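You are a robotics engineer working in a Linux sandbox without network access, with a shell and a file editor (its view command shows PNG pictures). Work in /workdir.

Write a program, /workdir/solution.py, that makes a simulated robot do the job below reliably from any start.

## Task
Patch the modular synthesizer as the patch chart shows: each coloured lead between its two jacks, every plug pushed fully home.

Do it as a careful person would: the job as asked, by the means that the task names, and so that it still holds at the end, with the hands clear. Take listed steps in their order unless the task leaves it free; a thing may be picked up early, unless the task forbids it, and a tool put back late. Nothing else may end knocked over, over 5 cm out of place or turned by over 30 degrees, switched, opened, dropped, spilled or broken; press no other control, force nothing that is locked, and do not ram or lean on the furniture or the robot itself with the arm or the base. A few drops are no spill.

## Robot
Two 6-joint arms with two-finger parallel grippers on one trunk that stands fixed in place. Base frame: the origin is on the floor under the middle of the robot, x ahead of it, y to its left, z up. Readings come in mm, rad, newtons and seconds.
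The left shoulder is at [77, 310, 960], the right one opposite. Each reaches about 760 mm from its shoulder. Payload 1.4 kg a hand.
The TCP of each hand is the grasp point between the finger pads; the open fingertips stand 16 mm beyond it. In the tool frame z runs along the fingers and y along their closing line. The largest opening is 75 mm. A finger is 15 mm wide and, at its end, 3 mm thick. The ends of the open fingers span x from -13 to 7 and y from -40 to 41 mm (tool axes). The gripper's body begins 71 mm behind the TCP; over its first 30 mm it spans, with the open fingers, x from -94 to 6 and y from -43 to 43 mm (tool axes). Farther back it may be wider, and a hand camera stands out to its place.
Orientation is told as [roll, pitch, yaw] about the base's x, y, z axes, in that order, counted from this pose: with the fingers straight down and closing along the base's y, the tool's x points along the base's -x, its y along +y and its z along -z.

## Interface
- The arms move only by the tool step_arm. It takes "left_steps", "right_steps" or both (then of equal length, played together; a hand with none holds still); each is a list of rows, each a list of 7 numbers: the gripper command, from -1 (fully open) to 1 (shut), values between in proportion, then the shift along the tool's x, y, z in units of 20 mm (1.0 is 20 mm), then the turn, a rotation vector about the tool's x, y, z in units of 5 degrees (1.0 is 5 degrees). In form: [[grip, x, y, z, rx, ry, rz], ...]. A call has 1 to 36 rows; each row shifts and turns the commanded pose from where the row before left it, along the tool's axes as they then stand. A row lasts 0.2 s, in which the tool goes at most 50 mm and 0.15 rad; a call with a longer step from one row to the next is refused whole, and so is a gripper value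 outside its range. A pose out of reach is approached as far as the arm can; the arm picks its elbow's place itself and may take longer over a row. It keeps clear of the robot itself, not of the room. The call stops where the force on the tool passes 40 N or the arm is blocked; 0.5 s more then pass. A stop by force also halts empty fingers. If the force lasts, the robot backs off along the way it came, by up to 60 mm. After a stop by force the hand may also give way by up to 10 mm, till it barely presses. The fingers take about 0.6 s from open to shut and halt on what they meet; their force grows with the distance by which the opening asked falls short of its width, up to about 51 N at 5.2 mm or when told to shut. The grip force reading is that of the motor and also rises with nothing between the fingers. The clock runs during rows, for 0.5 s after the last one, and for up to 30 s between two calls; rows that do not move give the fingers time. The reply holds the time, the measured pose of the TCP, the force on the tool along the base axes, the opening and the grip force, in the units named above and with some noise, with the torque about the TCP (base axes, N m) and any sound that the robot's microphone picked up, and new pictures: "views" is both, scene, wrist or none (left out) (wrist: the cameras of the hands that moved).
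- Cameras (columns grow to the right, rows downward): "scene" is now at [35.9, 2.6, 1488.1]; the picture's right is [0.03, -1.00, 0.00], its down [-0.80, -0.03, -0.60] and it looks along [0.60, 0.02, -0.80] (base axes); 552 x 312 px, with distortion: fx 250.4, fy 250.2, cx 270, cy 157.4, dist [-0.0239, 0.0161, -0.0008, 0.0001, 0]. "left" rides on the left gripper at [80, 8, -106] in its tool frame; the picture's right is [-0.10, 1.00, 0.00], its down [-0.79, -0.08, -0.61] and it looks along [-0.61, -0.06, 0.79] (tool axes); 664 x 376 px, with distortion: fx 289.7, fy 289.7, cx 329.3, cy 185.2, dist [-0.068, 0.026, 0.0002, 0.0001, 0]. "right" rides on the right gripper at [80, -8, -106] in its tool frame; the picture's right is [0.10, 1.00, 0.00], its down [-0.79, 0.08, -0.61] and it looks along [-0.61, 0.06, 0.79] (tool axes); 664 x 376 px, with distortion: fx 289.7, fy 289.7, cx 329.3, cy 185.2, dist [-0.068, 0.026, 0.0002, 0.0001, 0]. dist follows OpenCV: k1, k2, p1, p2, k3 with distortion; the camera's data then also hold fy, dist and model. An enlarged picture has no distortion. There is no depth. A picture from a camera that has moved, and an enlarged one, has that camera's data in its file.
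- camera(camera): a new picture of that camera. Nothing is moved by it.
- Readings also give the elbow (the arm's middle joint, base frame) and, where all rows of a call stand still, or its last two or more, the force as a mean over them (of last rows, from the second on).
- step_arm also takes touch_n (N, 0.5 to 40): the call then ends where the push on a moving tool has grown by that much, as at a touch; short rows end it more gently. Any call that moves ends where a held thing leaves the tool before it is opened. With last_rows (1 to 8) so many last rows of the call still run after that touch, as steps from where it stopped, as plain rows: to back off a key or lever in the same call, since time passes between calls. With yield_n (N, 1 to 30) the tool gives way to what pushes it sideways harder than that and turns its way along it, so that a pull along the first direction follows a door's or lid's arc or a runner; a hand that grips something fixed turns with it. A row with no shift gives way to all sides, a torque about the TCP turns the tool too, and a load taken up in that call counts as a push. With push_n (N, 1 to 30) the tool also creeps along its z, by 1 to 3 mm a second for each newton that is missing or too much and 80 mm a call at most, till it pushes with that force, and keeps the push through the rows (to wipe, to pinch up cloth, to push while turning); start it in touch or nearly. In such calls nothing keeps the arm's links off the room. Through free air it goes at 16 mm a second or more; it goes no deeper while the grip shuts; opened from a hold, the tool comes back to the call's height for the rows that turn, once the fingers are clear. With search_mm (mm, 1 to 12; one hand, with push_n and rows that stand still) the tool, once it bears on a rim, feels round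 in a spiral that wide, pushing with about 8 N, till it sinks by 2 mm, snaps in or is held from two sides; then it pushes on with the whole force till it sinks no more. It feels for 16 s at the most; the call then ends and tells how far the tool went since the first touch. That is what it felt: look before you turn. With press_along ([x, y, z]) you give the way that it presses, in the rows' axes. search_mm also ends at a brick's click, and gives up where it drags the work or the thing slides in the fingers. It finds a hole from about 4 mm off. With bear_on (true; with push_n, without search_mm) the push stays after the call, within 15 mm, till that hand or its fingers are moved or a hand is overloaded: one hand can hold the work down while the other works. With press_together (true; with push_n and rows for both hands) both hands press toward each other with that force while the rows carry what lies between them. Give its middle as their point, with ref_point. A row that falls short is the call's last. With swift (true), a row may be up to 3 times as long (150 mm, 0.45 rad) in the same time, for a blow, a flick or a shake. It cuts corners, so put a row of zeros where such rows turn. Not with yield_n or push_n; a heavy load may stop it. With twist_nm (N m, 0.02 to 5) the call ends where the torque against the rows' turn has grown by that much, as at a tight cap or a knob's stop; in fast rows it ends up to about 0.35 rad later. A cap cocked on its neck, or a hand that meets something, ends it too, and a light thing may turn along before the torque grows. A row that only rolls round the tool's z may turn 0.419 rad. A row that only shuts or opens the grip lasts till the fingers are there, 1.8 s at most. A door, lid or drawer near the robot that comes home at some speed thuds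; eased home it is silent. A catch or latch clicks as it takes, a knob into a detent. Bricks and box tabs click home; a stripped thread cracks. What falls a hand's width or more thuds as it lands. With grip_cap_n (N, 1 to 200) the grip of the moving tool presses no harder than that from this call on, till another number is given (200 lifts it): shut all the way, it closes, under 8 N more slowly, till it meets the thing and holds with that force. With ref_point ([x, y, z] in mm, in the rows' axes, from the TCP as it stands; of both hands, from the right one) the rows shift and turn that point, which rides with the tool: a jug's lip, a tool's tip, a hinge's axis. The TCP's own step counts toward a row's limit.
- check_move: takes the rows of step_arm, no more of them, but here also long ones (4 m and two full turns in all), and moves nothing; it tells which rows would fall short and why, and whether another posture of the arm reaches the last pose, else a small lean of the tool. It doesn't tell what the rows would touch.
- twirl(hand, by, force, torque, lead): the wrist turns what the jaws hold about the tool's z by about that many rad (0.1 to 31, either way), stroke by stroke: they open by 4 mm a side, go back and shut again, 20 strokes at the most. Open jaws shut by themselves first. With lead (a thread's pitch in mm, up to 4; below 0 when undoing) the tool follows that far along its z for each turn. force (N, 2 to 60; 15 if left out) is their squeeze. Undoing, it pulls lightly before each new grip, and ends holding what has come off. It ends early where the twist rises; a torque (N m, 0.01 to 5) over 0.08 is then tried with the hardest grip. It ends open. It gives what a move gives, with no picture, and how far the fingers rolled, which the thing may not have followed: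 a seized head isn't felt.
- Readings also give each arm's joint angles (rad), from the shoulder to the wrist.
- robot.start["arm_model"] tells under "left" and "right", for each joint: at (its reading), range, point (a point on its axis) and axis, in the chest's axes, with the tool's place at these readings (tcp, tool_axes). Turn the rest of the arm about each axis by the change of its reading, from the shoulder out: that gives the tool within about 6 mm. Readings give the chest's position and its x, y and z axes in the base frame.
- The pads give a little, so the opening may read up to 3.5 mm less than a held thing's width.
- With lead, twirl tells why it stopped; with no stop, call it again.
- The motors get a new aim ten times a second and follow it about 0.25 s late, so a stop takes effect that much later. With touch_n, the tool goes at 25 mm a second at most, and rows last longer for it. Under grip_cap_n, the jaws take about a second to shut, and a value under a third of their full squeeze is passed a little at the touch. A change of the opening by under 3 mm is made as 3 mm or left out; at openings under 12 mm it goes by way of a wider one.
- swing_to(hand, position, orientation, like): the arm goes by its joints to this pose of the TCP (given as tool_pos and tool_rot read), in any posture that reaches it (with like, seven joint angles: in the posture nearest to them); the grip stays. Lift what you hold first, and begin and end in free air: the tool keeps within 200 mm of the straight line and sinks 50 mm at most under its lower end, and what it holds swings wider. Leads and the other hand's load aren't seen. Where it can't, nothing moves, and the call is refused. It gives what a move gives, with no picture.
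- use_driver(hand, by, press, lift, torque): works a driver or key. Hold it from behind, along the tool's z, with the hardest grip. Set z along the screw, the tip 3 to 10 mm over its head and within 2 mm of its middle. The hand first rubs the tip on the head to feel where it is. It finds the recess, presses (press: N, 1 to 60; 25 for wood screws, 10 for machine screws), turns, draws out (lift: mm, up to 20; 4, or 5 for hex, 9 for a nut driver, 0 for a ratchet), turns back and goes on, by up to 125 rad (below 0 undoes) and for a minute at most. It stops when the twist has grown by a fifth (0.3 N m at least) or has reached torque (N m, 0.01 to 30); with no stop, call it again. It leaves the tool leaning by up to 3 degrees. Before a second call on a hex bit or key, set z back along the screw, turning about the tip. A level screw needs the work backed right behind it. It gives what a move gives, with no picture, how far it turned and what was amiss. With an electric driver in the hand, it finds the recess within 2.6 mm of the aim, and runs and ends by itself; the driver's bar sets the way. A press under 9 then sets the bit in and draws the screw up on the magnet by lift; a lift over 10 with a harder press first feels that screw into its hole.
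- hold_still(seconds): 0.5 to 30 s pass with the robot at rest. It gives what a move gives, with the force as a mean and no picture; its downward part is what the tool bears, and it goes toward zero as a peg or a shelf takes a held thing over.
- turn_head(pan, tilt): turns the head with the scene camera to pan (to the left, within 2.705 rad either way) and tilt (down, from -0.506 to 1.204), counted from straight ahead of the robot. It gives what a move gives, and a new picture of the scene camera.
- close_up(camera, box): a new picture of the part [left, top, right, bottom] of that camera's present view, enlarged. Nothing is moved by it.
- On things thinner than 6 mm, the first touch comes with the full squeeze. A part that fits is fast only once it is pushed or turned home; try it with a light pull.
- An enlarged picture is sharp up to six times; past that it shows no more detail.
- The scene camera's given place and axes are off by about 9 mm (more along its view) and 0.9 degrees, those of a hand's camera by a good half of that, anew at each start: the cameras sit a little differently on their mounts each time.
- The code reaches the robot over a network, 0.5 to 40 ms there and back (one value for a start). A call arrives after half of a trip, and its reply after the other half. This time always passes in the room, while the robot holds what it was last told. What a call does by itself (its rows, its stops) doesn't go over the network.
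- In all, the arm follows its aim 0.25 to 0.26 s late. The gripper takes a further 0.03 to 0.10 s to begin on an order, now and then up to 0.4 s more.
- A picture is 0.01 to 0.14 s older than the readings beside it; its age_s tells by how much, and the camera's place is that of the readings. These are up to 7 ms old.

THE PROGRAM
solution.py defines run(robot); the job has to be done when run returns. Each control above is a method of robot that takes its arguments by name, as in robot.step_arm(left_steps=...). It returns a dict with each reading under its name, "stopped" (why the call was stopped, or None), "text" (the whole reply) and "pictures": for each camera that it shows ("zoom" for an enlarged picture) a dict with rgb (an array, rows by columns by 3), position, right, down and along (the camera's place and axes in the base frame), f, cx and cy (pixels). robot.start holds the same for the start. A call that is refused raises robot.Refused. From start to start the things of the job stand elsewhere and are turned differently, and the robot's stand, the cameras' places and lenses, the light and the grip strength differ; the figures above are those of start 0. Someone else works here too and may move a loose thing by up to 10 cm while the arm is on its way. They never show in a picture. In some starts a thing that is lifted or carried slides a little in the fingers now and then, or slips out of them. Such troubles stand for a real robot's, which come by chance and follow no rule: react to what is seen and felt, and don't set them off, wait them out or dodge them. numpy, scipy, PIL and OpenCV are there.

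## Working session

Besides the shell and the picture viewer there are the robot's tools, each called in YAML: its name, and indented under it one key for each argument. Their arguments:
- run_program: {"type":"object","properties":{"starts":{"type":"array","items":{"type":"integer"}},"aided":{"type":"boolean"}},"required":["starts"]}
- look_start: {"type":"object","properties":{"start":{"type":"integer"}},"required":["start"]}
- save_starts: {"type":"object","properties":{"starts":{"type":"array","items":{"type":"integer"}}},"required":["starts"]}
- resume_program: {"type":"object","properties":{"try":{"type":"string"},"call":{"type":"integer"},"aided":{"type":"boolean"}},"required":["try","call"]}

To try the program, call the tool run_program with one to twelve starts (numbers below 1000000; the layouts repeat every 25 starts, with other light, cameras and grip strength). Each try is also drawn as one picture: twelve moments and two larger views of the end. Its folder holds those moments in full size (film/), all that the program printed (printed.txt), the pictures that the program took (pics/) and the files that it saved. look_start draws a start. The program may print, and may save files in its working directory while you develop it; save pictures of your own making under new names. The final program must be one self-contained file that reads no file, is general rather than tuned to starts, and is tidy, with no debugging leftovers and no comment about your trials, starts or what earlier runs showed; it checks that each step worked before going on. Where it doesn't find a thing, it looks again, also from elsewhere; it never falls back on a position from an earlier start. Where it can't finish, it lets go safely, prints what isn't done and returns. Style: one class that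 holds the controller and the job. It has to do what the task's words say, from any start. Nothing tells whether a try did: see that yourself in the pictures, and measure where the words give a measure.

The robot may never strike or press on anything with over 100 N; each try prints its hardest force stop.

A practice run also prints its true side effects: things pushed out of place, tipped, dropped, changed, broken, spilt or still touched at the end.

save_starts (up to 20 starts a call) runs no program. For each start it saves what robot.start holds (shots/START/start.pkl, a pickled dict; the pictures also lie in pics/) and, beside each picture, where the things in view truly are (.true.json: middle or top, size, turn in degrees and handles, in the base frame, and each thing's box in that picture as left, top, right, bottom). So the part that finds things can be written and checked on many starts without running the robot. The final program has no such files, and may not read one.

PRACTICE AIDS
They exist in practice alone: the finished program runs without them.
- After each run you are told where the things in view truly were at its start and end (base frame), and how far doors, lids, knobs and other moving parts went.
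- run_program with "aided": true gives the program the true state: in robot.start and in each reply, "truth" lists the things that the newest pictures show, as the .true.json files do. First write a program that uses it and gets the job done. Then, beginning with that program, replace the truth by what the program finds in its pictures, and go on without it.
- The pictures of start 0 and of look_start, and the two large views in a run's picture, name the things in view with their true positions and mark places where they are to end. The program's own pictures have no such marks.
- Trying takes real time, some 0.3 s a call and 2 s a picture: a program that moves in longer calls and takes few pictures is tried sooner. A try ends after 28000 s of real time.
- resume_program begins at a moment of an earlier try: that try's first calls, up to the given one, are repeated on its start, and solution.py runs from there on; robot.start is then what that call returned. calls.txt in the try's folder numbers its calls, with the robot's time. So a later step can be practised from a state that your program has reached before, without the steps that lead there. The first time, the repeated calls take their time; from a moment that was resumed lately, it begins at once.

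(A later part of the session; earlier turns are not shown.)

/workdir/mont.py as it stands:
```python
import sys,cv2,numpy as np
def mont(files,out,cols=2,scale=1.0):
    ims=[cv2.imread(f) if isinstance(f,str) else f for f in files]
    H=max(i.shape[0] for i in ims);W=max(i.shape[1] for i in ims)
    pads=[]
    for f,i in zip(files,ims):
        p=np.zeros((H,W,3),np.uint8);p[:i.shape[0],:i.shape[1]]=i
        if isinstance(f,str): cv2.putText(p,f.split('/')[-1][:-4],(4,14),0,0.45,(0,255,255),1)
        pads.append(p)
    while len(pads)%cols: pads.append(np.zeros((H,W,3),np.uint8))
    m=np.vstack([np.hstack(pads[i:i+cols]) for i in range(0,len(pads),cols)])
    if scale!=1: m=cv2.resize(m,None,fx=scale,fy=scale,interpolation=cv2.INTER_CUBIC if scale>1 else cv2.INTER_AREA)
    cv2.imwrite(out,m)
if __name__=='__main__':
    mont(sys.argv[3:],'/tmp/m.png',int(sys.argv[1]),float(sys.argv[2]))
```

run_program:
  starts: [1024,2006,3007,4021,5014,6010,7019,8012,9016,10013,11002,12015]

```text
start 1024: the program ran to its end; ended at 494 s after 367 calls; force stops 0; side effects: none; picture: runs/043_start1024/film.png
truly, at the start (base frame, mm): red patch lead middle [625.0, 25.0, 752.0]; patch plug middle [710.0, 47.0, 755.0], turned -90.0 degrees; patch plug middle [710.0, 3.0, 755.0], turned -90.0 degrees; yellow patch lead middle [625.0, 115.0, 752.0]; green patch lead middle [625.0, -155.0, 752.0]; patch plug middle [710.0, -133.0, 755.0], turned -90.0 degrees; patch plug middle [710.0, -177.0, 755.0], turned -90.0 degrees; blue patch lead middle [625.0, -65.0, 752.0]; patch plug middle [710.0, -43.0, 755.0], turned -90.0 degrees; patch plug middle [710.0, -87.0, 755.0], turned -90.0 degrees; modular synthesizer middle [492.0, -20.0, 791.0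], turned -90.0 degrees; synthesizer work board middle [535.0, -20.0, 744.0], turned -90.0 degrees
truly, at the end (base frame, mm): red patch lead middle [373.0, 47.0, 787.0]; patch plug middle [440.0, 128.0, 783.0], turned 91.0 degrees; patch plug middle [439.0, -36.0, 783.0], turned 89.0 degrees; yellow patch lead middle [355.0, 76.0, 774.0]; patch plug middle [440.0, 63.0, 783.0], turned 90.0 degrees; patch plug middle [440.0, 96.0, 783.0], turned 90.0 degrees; green patch lead middle [367.0, -51.0, 776.0]; patch plug middle [440.0, -4.0, 783.0], turned 90.0 degrees; patch plug middle [439.0, -102.0, 783.0], turned 89.0 degrees; blue patch lead middle [361.0, -103.0, 778.0]; patch plug middle [439.0, -70.0, 783.0], turned 90.0 degrees; patch plug middle [439.0, -135.0, 783.0], turned 89.0 degrees

start 2006: the program ran to its end; ended at 487 s after 355 calls; force stops 1, the hardest at 40 N; side effects: none; picture: runs/043_start2006/film.png
truly, at the start (base frame, mm): red patch lead middle [625.0, 125.0, 752.0]; patch plug middle [710.0, 147.0, 755.0], turned -90.0 degrees; patch plug middle [710.0, 103.0, 755.0], turned -90.0 degrees; yellow patch lead middle [625.0, 215.0, 752.0]; patch plug middle [710.0, 237.0, 755.0], turned -90.0 degrees; patch plug middle [710.0, 193.0, 755.0], turned -90.0 degrees; green patch lead middle [625.0, -55.0, 752.0]; patch plug middle [710.0, -33.0, 755.0], turned -90.0 degrees; patch plug middle [710.0, -77.0, 755.0], turned -90.0 degrees; blue patch lead middle [625.0, 35.0, 752.0]; patch plug middle [710.0, 57.0, 755.0], turned -90.0 degrees; patch plug middle [710.0, 13.0, 755.0], turned -90.0 degrees; modular synthesizer middle [492.0, 80.0, 791.0], turned -90.0 degrees; synthesizer work board middle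 [535.0, 80.0, 744.0], turned -90.0 degrees
truly, at the end (base frame, mm): red patch lead middle [377.0, 150.0, 784.0]; patch plug middle [445.0, 230.0, 783.0], turned 90.0 degrees; patch plug middle [441.0, 66.0, 783.0], turned 88.0 degrees; yellow patch lead middle [360.0, 179.0, 773.0]; patch plug middle [443.0, 165.0, 783.0], turned 89.0 degrees; patch plug middle [444.0, 198.0, 783.0], turned 89.0 degrees; green patch lead middle [367.0, 52.0, 780.0]; patch plug middle [442.0, 98.0, 783.0], turned 90.0 degrees; patch plug middle [439.0, 0.0, 783.0], turned 88.0 degrees; blue patch lead middle [362.0, 2.0, 772.0]; patch plug middle [439.0, -33.0, 783.0], turned -92.0 degrees; patch plug middle [439.0, 32.0, 783.0], turned -91.0 degrees; modular synthesizer middle [496.0, 81.0, 791.0], turned -91.0 degrees

start 3007: the program ran to its end; ended at 473 s after 341 calls; force stops 0; side effects: none; picture: runs/043_start3007/film.png
truly, at the start (base frame, mm): red patch lead middle [625.0, -75.0, 752.0]; patch plug middle [710.0, -53.0, 755.0], turned -90.0 degrees; patch plug middle [710.0, -97.0, 755.0], turned -90.0 degrees; yellow patch lead middle [625.0, 15.0, 752.0]; patch plug middle [710.0, 37.0, 755.0], turned -90.0 degrees; patch plug middle [710.0, -7.0, 755.0], turned -90.0 degrees; green patch lead middle [625.0, -255.0, 752.0]; patch plug middle [710.0, -233.0, 755.0], turned -90.0 degrees; patch plug middle [710.0, -277.0, 755.0], turned -90.0 degrees; blue patch lead middle [625.0, -165.0, 752.0]; patch plug middle [710.0, -143.0, 755.0], turned -90.0 degrees; patch plug middle [710.0, -187.0, 755.0], turned -90.0 degrees; modular synthesizer middle [492.0, -120.0, 791.0], turned -90.0 degrees; synthesizer work board middle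 [535.0, -120.0, 744.0], turned -90.0 degrees
truly, at the end (base frame, mm): red patch lead middle [369.0, -60.0, 777.0]; patch plug middle [444.0, -139.0, 783.0], turned 90.0 degrees; patch plug middle [440.0, 26.0, 783.0], turned 94.0 degrees; yellow patch lead middle [356.0, -27.0, 781.0]; patch plug middle [441.0, -40.0, 783.0], turned 92.0 degrees; patch plug middle [441.0, -7.0, 783.0], turned 92.0 degrees; green patch lead middle [374.0, -157.0, 772.0]; patch plug middle [444.0, -106.0, 783.0], turned 93.0 degrees; patch plug middle [447.0, -205.0, 783.0], turned 91.0 degrees; blue patch lead middle [370.0, -209.0, 778.0]; patch plug middle [447.0, -172.0, 783.0], turned 93.0 degrees; patch plug middle [449.0, -238.0, 783.0], turned 91.0 degrees; modular synthesizer middle [499.0, -121.0, 791.0], turned -88.0 degrees; synthesizer work board middle [537.0, -120.0, 744.0], turned -90.0 degrees

start 4021: the program ran to its end; ended at 471 s after 336 calls; force stops 0; side effects: none; picture: runs/043_start4021/film.png
truly, at the start (base frame, mm): red patch lead middle [625.0, -75.0, 752.0]; patch plug middle [710.0, -53.0, 755.0], turned -90.0 degrees; patch plug middle [710.0, -97.0, 755.0], turned -90.0 degrees; yellow patch lead middle [625.0, 15.0, 752.0]; green patch lead middle [625.0, -255.0, 752.0]; patch plug middle [710.0, -233.0, 755.0], turned -90.0 degrees; patch plug middle [710.0, -277.0, 755.0], turned -90.0 degrees; blue patch lead middle [625.0, -165.0, 752.0]; patch plug middle [710.0, -143.0, 755.0], turned -90.0 degrees; patch plug middle [710.0, -187.0, 755.0], turned -90.0 degrees; modular synthesizer middle [492.0, -120.0, 791.0], turned -90.0 degrees; synthesizer work board middle [535.0, -120.0, 744.0], turned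 -90.0 degrees
truly, at the end (base frame, mm): red patch lead middle [366.0, -56.0, 778.0]; patch plug middle [439.0, -136.0, 783.0], turned 87.0 degrees; patch plug middle [439.0, 28.0, 783.0], turned 97.0 degrees; yellow patch lead middle [354.0, -21.0, 781.0]; patch plug middle [439.0, -38.0, 783.0], turned 90.0 degrees; patch plug middle [439.0, -4.0, 783.0], turned 89.0 degrees; green patch lead middle [367.0, -152.0, 772.0]; patch plug middle [439.0, -104.0, 783.0], turned 91.0 degrees; patch plug middle [438.0, -202.0, 783.0], turned 89.0 degrees; blue patch lead middle [361.0, -203.0, 778.0]; patch plug middle [439.0, -170.0, 783.0], turned 91.0 degrees; patch plug middle [439.0, -235.0, 783.0], turned 89.0 degrees; modular synthesizer middle [493.0, -120.0, 791.0], turned -90.0 degrees; synthesizer work board middle [536.0, -120.0, 744.0], turned -90.0 degrees

start 5014: the program ran to its end; ended at 486 s after 357 calls; force stops 0; side effects: none; picture: runs/043_start5014/film.png
truly, at the start (base frame, mm): red patch lead middle [625.0, 25.0, 752.0]; patch plug middle [710.0, 47.0, 755.0], turned -90.0 degrees; patch plug middle [710.0, 3.0, 755.0], turned -90.0 degrees; yellow patch lead middle [625.0, 115.0, 752.0]; patch plug middle [710.0, 137.0, 755.0], turned -90.0 degrees; patch plug middle [710.0, 93.0, 755.0], turned -90.0 degrees; green patch lead middle [625.0, -155.0, 752.0]; patch plug middle [710.0, -133.0, 755.0], turned -90.0 degrees; patch plug middle [710.0, -177.0, 755.0], turned -90.0 degrees; blue patch lead middle [625.0, -65.0, 752.0]; patch plug middle [710.0, -43.0, 755.0], turned -90.0 degrees; patch plug middle [710.0, -87.0, 755.0], turned -90.0 degrees; modular synthesizer middle [492.0, -20.0, 791.0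], turned -90.0 degrees; synthesizer work board middle [535.0, -20.0, 744.0], turned -90.0 degrees
truly, at the end (base frame, mm): red patch lead middle [375.0, 49.0, 786.0]; patch plug middle [443.0, 130.0, 783.0], turned 90.0 degrees; patch plug middle [440.0, -35.0, 783.0], turned 89.0 degrees; yellow patch lead middle [357.0, 77.0, 775.0]; patch plug middle [441.0, 64.0, 783.0], turned 89.0 degrees; patch plug middle [442.0, 97.0, 783.0], turned 89.0 degrees; green patch lead middle [366.0, -49.0, 775.0]; patch plug middle [441.0, -2.0, 783.0], turned 90.0 degrees; patch plug middle [438.0, -100.0, 783.0], turned 88.0 degrees; blue patch lead middle [361.0, -100.0, 778.0]; patch plug middle [439.0, -68.0, 783.0], turned 90.0 degrees; patch plug middle [438.0, -133.0, 783.0], turned 88.0 degrees

start 6010: the program ran to its end; ended at 507 s after 365 calls; force stops 2, the hardest at 40 N; side effects: none; picture: runs/043_start6010/film.png
truly, at the start (base frame, mm): red patch lead middle [625.0, 75.0, 752.0]; patch plug middle [710.0, 97.0, 755.0], turned -90.0 degrees; patch plug middle [710.0, 53.0, 755.0], turned -90.0 degrees; yellow patch lead middle [625.0, 165.0, 752.0]; patch plug middle [710.0, 187.0, 755.0], turned -90.0 degrees; patch plug middle [710.0, 143.0, 755.0], turned -90.0 degrees; green patch lead middle [625.0, -105.0, 752.0]; patch plug middle [710.0, -83.0, 755.0], turned -90.0 degrees; patch plug middle [710.0, -127.0, 755.0], turned -90.0 degrees; blue patch lead middle [625.0, -15.0, 752.0]; patch plug middle [710.0, 7.0, 755.0], turned -90.0 degrees; patch plug middle [710.0, -37.0, 755.0], turned -90.0 degrees; modular synthesizer middle [492.0, 30.0, 791.0], turned -90.0 degrees; synthesizer work board middle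 [535.0, 30.0, 744.0], turned -90.0 degrees
truly, at the end (base frame, mm): red patch lead middle [373.0, 94.0, 786.0]; patch plug middle [438.0, 177.0, 783.0], turned 92.0 degrees; patch plug middle [440.0, 12.0, 783.0], turned 90.0 degrees; yellow patch lead middle [354.0, 123.0, 774.0]; patch plug middle [439.0, 111.0, 783.0], turned 91.0 degrees; patch plug middle [439.0, 144.0, 783.0], turned 91.0 degrees; green patch lead middle [367.0, -4.0, 775.0]; patch plug middle [440.0, 45.0, 783.0], turned 91.0 degrees; patch plug middle [441.0, -53.0, 783.0], turned 90.0 degrees; blue patch lead middle [363.0, -54.0, 778.0]; patch plug middle [440.0, -21.0, 783.0], turned 91.0 degrees; patch plug middle [441.0, -87.0, 783.0], turned 90.0 degrees

start 7019: the program ran to its end; ended at 496 s after 353 calls; force stops 0; side effects: none; picture: runs/043_start7019/film.png
truly, at the start (base frame, mm): red patch lead middle [625.0, -25.0, 752.0]; patch plug middle [710.0, -3.0, 755.0], turned -90.0 degrees; patch plug middle [710.0, -47.0, 755.0], turned -90.0 degrees; yellow patch lead middle [625.0, 65.0, 752.0]; patch plug middle [710.0, 87.0, 755.0], turned -90.0 degrees; patch plug middle [710.0, 43.0, 755.0], turned -90.0 degrees; green patch lead middle [625.0, -205.0, 752.0]; patch plug middle [710.0, -183.0, 755.0], turned -90.0 degrees; patch plug middle [710.0, -227.0, 755.0], turned -90.0 degrees; blue patch lead middle [625.0, -115.0, 752.0]; patch plug middle [710.0, -93.0, 755.0], turned -90.0 degrees; patch plug middle [710.0, -137.0, 755.0], turned -90.0 degrees; modular synthesizer middle [492.0, -70.0, 791.0], turned -90.0 degrees; synthesizer work board middle [535.0, -70.0, 744.0], turned -90.0 degrees
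truly, at the end (base frame, mm): red patch lead middle [374.0, -4.0, 787.0]; patch plug middle [440.0, 78.0, 783.0], turned 91.0 degrees; patch plug middle [440.0, -86.0, 783.0], turned 90.0 degrees; yellow patch lead middle [355.0, 24.0, 775.0]; patch plug middle [440.0, 12.0, 783.0], turned 90.0 degrees; patch plug middle [440.0, 45.0, 783.0], turned 90.0 degrees; green patch lead middle [367.0, -102.0, 776.0]; patch plug middle [440.0, -54.0, 783.0], turned 91.0 degrees; patch plug middle [439.0, -152.0, 783.0], turned 89.0 degrees; blue patch lead middle [362.0, -153.0, 779.0]; patch plug middle [440.0, -120.0, 783.0], turned 91.0 degrees; patch plug middle [439.0, -185.0, 783.0], turned 89.0 degrees

start 8012: the program ran to its end; ended at 503 s after 376 calls; force stops 0; side effects: none; picture: runs/043_start8012/film.png
truly, at the start (base frame, mm): red patch lead middle [628.0, 23.0, 752.0]; patch plug middle [714.0, 42.0, 755.0], turned -92.0 degrees; patch plug middle [712.0, -2.0, 755.0], turned -92.0 degrees; yellow patch lead middle [630.0, 114.0, 752.0]; patch plug middle [717.0, 132.0, 755.0], turned -92.0 degrees; patch plug middle [715.0, 88.0, 755.0], turned -92.0 degrees; green patch lead middle [622.0, -157.0, 752.0]; patch plug middle [708.0, -138.0, 755.0], turned -92.0 degrees; patch plug middle [707.0, -182.0, 755.0], turned -92.0 degrees; blue patch lead middle [625.0, -67.0, 752.0]; patch plug middle [711.0, -48.0, 755.0], turned -92.0 degrees; patch plug middle [710.0, -92.0, 755.0], turned -92.0 degrees; modular synthesizer middle [494.0, -18.0, 791.0], turned -92.0 degrees; synthesizer work board middle [536.0, -19.0, 744.0], turned -92.0 degrees
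truly, at the end (base frame, mm): red patch lead middle [371.0, 51.0, 786.0]; patch plug middle [439.0, 133.0, 783.0], turned 90.0 degrees; patch plug middle [436.0, -32.0, 783.0], turned 89.0 degrees; yellow patch lead middle [354.0, 81.0, 775.0]; patch plug middle [438.0, 67.0, 783.0], turned 89.0 degrees; patch plug middle [439.0, 100.0, 783.0], turned 89.0 degrees; green patch lead middle [363.0, -46.0, 776.0]; patch plug middle [437.0, 1.0, 783.0], turned 90.0 degrees; patch plug middle [435.0, -97.0, 783.0], turned 88.0 degrees; blue patch lead middle [357.0, -97.0, 778.0]; patch plug middle [435.0, -65.0, 783.0], turned 90.0 degrees; patch plug middle [434.0, -131.0, 783.0], turned 88.0 degrees

start 9016: the program ran to its end; ended at 471 s after 341 calls; force stops 0; side effects: none; picture: runs/043_start9016/film.png
truly, at the start (base frame, mm): red patch lead middle [624.0, 22.0, 752.0]; patch plug middle [709.0, 45.0, 755.0], turned -89.0 degrees; patch plug middle [710.0, 1.0, 755.0], turned -89.0 degrees; yellow patch lead middle [622.0, 112.0, 752.0]; patch plug middle [707.0, 135.0, 755.0], turned -89.0 degrees; patch plug middle [708.0, 91.0, 755.0], turned -89.0 degrees; green patch lead middle [628.0, -159.0, 752.0]; patch plug middle [713.0, -135.0, 755.0], turned -89.0 degrees; patch plug middle [714.0, -179.0, 755.0], turned -89.0 degrees; blue patch lead middle [626.0, -69.0, 752.0]; patch plug middle [711.0, -45.0, 755.0], turned -89.0 degrees; patch plug middle [712.0, -89.0, 755.0], turned -89.0 degrees
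truly, at the end (base frame, mm): red patch lead middle [374.0, 39.0, 789.0]; patch plug middle [439.0, 122.0, 783.0], turned 91.0 degrees; patch plug middle [441.0, -43.0, 783.0], turned 90.0 degrees; yellow patch lead middle [359.0, 70.0, 772.0]; patch plug middle [440.0, 89.0, 783.0], turned 91.0 degrees; patch plug middle [440.0, 56.0, 783.0], turned 90.0 degrees; green patch lead middle [368.0, -59.0, 776.0]; patch plug middle [440.0, -10.0, 783.0], turned 91.0 degrees; patch plug middle [441.0, -109.0, 783.0], turned 90.0 degrees; blue patch lead middle [363.0, -110.0, 778.0]; patch plug middle [441.0, -76.0, 783.0], turned 91.0 degrees; patch plug middle [441.0, -142.0, 783.0], turned 90.0 degrees

start 10013: the program ran to its end; ended at 461 s after 343 calls; force stops 0; side effects: none; picture: runs/043_start10013/film.png
truly, at the start (base frame, mm): red patch lead middle [625.0, 75.0, 752.0]; patch plug middle [710.0, 97.0, 755.0], turned -90.0 degrees; patch plug middle [710.0, 53.0, 755.0], turned -90.0 degrees; yellow patch lead middle [625.0, 165.0, 752.0]; patch plug middle [710.0, 187.0, 755.0], turned -90.0 degrees; patch plug middle [710.0, 143.0, 755.0], turned -90.0 degrees; green patch lead middle [625.0, -105.0, 752.0]; patch plug middle [710.0, -83.0, 755.0], turned -90.0 degrees; patch plug middle [710.0, -127.0, 755.0], turned -90.0 degrees; blue patch lead middle [625.0, -15.0, 752.0]; patch plug middle [710.0, 7.0, 755.0], turned -90.0 degrees; patch plug middle [710.0, -37.0, 755.0], turned -90.0 degrees; modular synthesizer middle [492.0, 30.0, 791.0], turned -90.0 degrees; synthesizer work board middle [535.0, 30.0, 744.0], turned -90.0 degrees
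truly, at the end (base frame, mm): red patch lead middle [372.0, 96.0, 786.0]; patch plug middle [439.0, 178.0, 783.0], turned 91.0 degrees; patch plug middle [439.0, 14.0, 783.0], turned 89.0 degrees; yellow patch lead middle [354.0, 125.0, 775.0]; patch plug middle [439.0, 112.0, 783.0], turned 90.0 degrees; patch plug middle [439.0, 145.0, 783.0], turned 90.0 degrees; green patch lead middle [366.0, -2.0, 775.0]; patch plug middle [439.0, 46.0, 783.0], turned 91.0 degrees; patch plug middle [438.0, -52.0, 783.0], turned 89.0 degrees; blue patch lead middle [360.0, -53.0, 778.0]; patch plug middle [438.0, -20.0, 783.0], turned 90.0 degrees; patch plug middle [438.0, -85.0, 783.0], turned 89.0 degrees

start 11002: the program ran to its end; ended at 464 s after 332 calls; force stops 0; side effects: none; picture: runs/043_start11002/film.png
truly, at the start (base frame, mm): red patch lead middle [625.0, 25.0, 752.0]; patch plug middle [710.0, 47.0, 755.0], turned -90.0 degrees; patch plug middle [710.0, 3.0, 755.0], turned -90.0 degrees; yellow patch lead middle [625.0, 115.0, 752.0]; patch plug middle [710.0, 137.0, 755.0], turned -90.0 degrees; patch plug middle [710.0, 93.0, 755.0], turned -90.0 degrees; green patch lead middle [625.0, -155.0, 752.0]; patch plug middle [710.0, -133.0, 755.0], turned -90.0 degrees; patch plug middle [710.0, -177.0, 755.0], turned -90.0 degrees; blue patch lead middle [625.0, -65.0, 752.0]; patch plug middle [710.0, -43.0, 755.0], turned -90.0 degrees; patch plug middle [710.0, -87.0, 755.0], turned -90.0 degrees; modular synthesizer middle [492.0, -20.0, 791.0], turned -90.0 degrees; synthesizer work board middle [535.0, -20.0, 744.0], turned -90.0 degrees
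truly, at the end (base frame, mm): red patch lead middle [373.0, 46.0, 786.0]; patch plug middle [439.0, 128.0, 783.0], turned 91.0 degrees; patch plug middle [439.0, -36.0, 783.0], turned 90.0 degrees; yellow patch lead middle [355.0, 76.0, 775.0]; patch plug middle [439.0, 63.0, 783.0], turned 90.0 degrees; patch plug middle [440.0, 96.0, 783.0], turned 90.0 degrees; green patch lead middle [366.0, -52.0, 775.0]; patch plug middle [439.0, -4.0, 783.0], turned 91.0 degrees; patch plug middle [439.0, -102.0, 783.0], turned 89.0 degrees; blue patch lead middle [361.0, -103.0, 778.0]; patch plug middle [439.0, -70.0, 783.0], turned 91.0 degrees; patch plug middle [439.0, -135.0, 783.0], turned 89.0 degrees

start 12015: the program ran to its end; ended at 470 s after 341 calls; force stops 0; side effects: none; picture: runs/043_start12015/film.png
truly, at the start (base frame, mm): red patch lead middle [625.0, 75.0, 752.0]; patch plug middle [710.0, 97.0, 755.0], turned -90.0 degrees; patch plug middle [710.0, 53.0, 755.0], turned -90.0 degrees; yellow patch lead middle [625.0, 165.0, 752.0]; patch plug middle [710.0, 187.0, 755.0], turned -90.0 degrees; patch plug middle [710.0, 143.0, 755.0], turned -90.0 degrees; green patch lead middle [625.0, -105.0, 752.0]; patch plug middle [710.0, -83.0, 755.0], turned -90.0 degrees; patch plug middle [710.0, -127.0, 755.0], turned -90.0 degrees; blue patch lead middle [625.0, -15.0, 752.0]; patch plug middle [710.0, 7.0, 755.0], turned -90.0 degrees; patch plug middle [710.0, -37.0, 755.0], turned -90.0 degrees; modular synthesizer middle [492.0, 30.0, 791.0], turned -90.0 degrees; synthesizer work board middle [535.0, 30.0, 744.0], turned -90.0 degrees
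truly, at the end (base frame, mm): red patch lead middle [377.0, 90.0, 787.0]; patch plug middle [440.0, 175.0, 783.0], turned 93.0 degrees; patch plug middle [446.0, 10.0, 783.0], turned 91.0 degrees; yellow patch lead middle [357.0, 118.0, 775.0]; patch plug middle [442.0, 109.0, 783.0], turned 92.0 degrees; patch plug middle [441.0, 142.0, 783.0], turned 92.0 degrees; green patch lead middle [373.0, -8.0, 775.0]; patch plug middle [445.0, 43.0, 783.0], turned 93.0 degrees; patch plug middle [448.0, -56.0, 783.0], turned 91.0 degrees; blue patch lead middle [370.0, -58.0, 778.0]; patch plug middle [447.0, -23.0, 783.0], turned 92.0 degrees; patch plug middle [449.0, -89.0, 783.0], turned 91.0 degrees
```

```bash
cd /workdir; cat runs/043_*/printed.txt | head; ls runs/043_start2006/pics | tail -4; grep -n -i "stop\|thud" runs/043_*/calls.txt | cut -c1-220 | head; tail -5 runs/043_start2006/calls.txt | cut -c1-200; python3 - <<'E'
import glob,cv2
from mont import mont
ims=[]
for d in sorted(glob.glob('runs/043_*')):
    f=sorted(glob.glob(d+'/pics/*.png'))[-3];im=cv2.imread(f);cv2.putText(im,d[14:],(4,16),0,.6,(0,255,255),2);ims.append(im)
mont(ims,'/tmp/m.png',3,1)
E
```

```text
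395_zoom.json
395_zoom.png
396_zoom.json
396_zoom.png
351 483.2 s step_arm
352 486.8 s step_arm
353 486.8 s close_up
354 487.2 s close_up
355 487.2 s close_up
```

View /tmp/m.png

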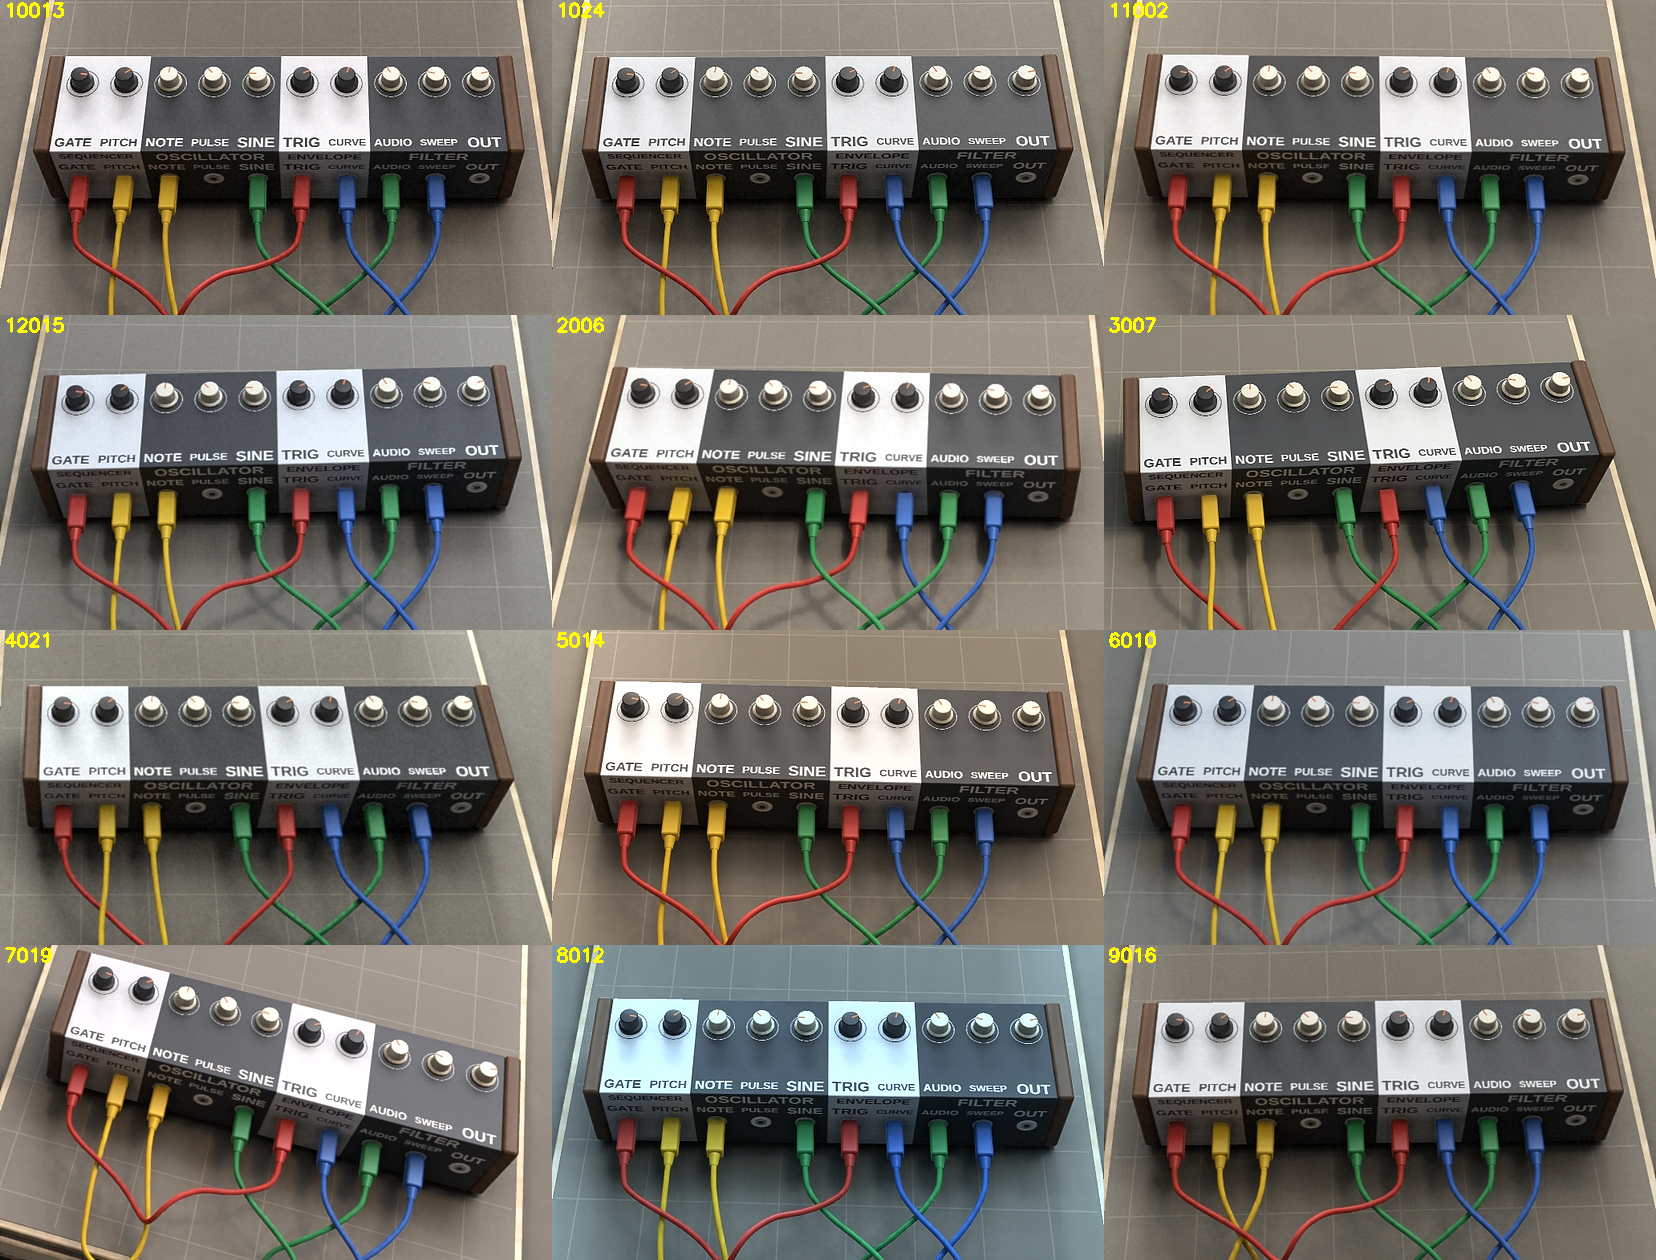

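```bash
cd /workdir && cmp solution.py runs/043_start12015/solution.py && echo same; grep -c "^class " solution.py; grep -n "#" solution.py | grep -v "# ----" | cut -c1-150; wc -c runs/043_*/printed.txt | tail -1
```

```text
same
1
19:# The robot: points on the hand in the tool's axes, the arm's working room, its joints' give (N m / rad) and play (rad).
31:# The synth: its sizes, which jacks sit on light panels, and the levels of the work board and the table under it.
37:# The leads: hue, its tolerance and the least saturation; the grey level of glare; the sizes of plug and cable.
1329:                # The pin rests on the panel, which tells how far it really stands out of the fingers.
1403:                # A lead that has to change sides goes first, with those in its way, while the far side is free.
0 total
```

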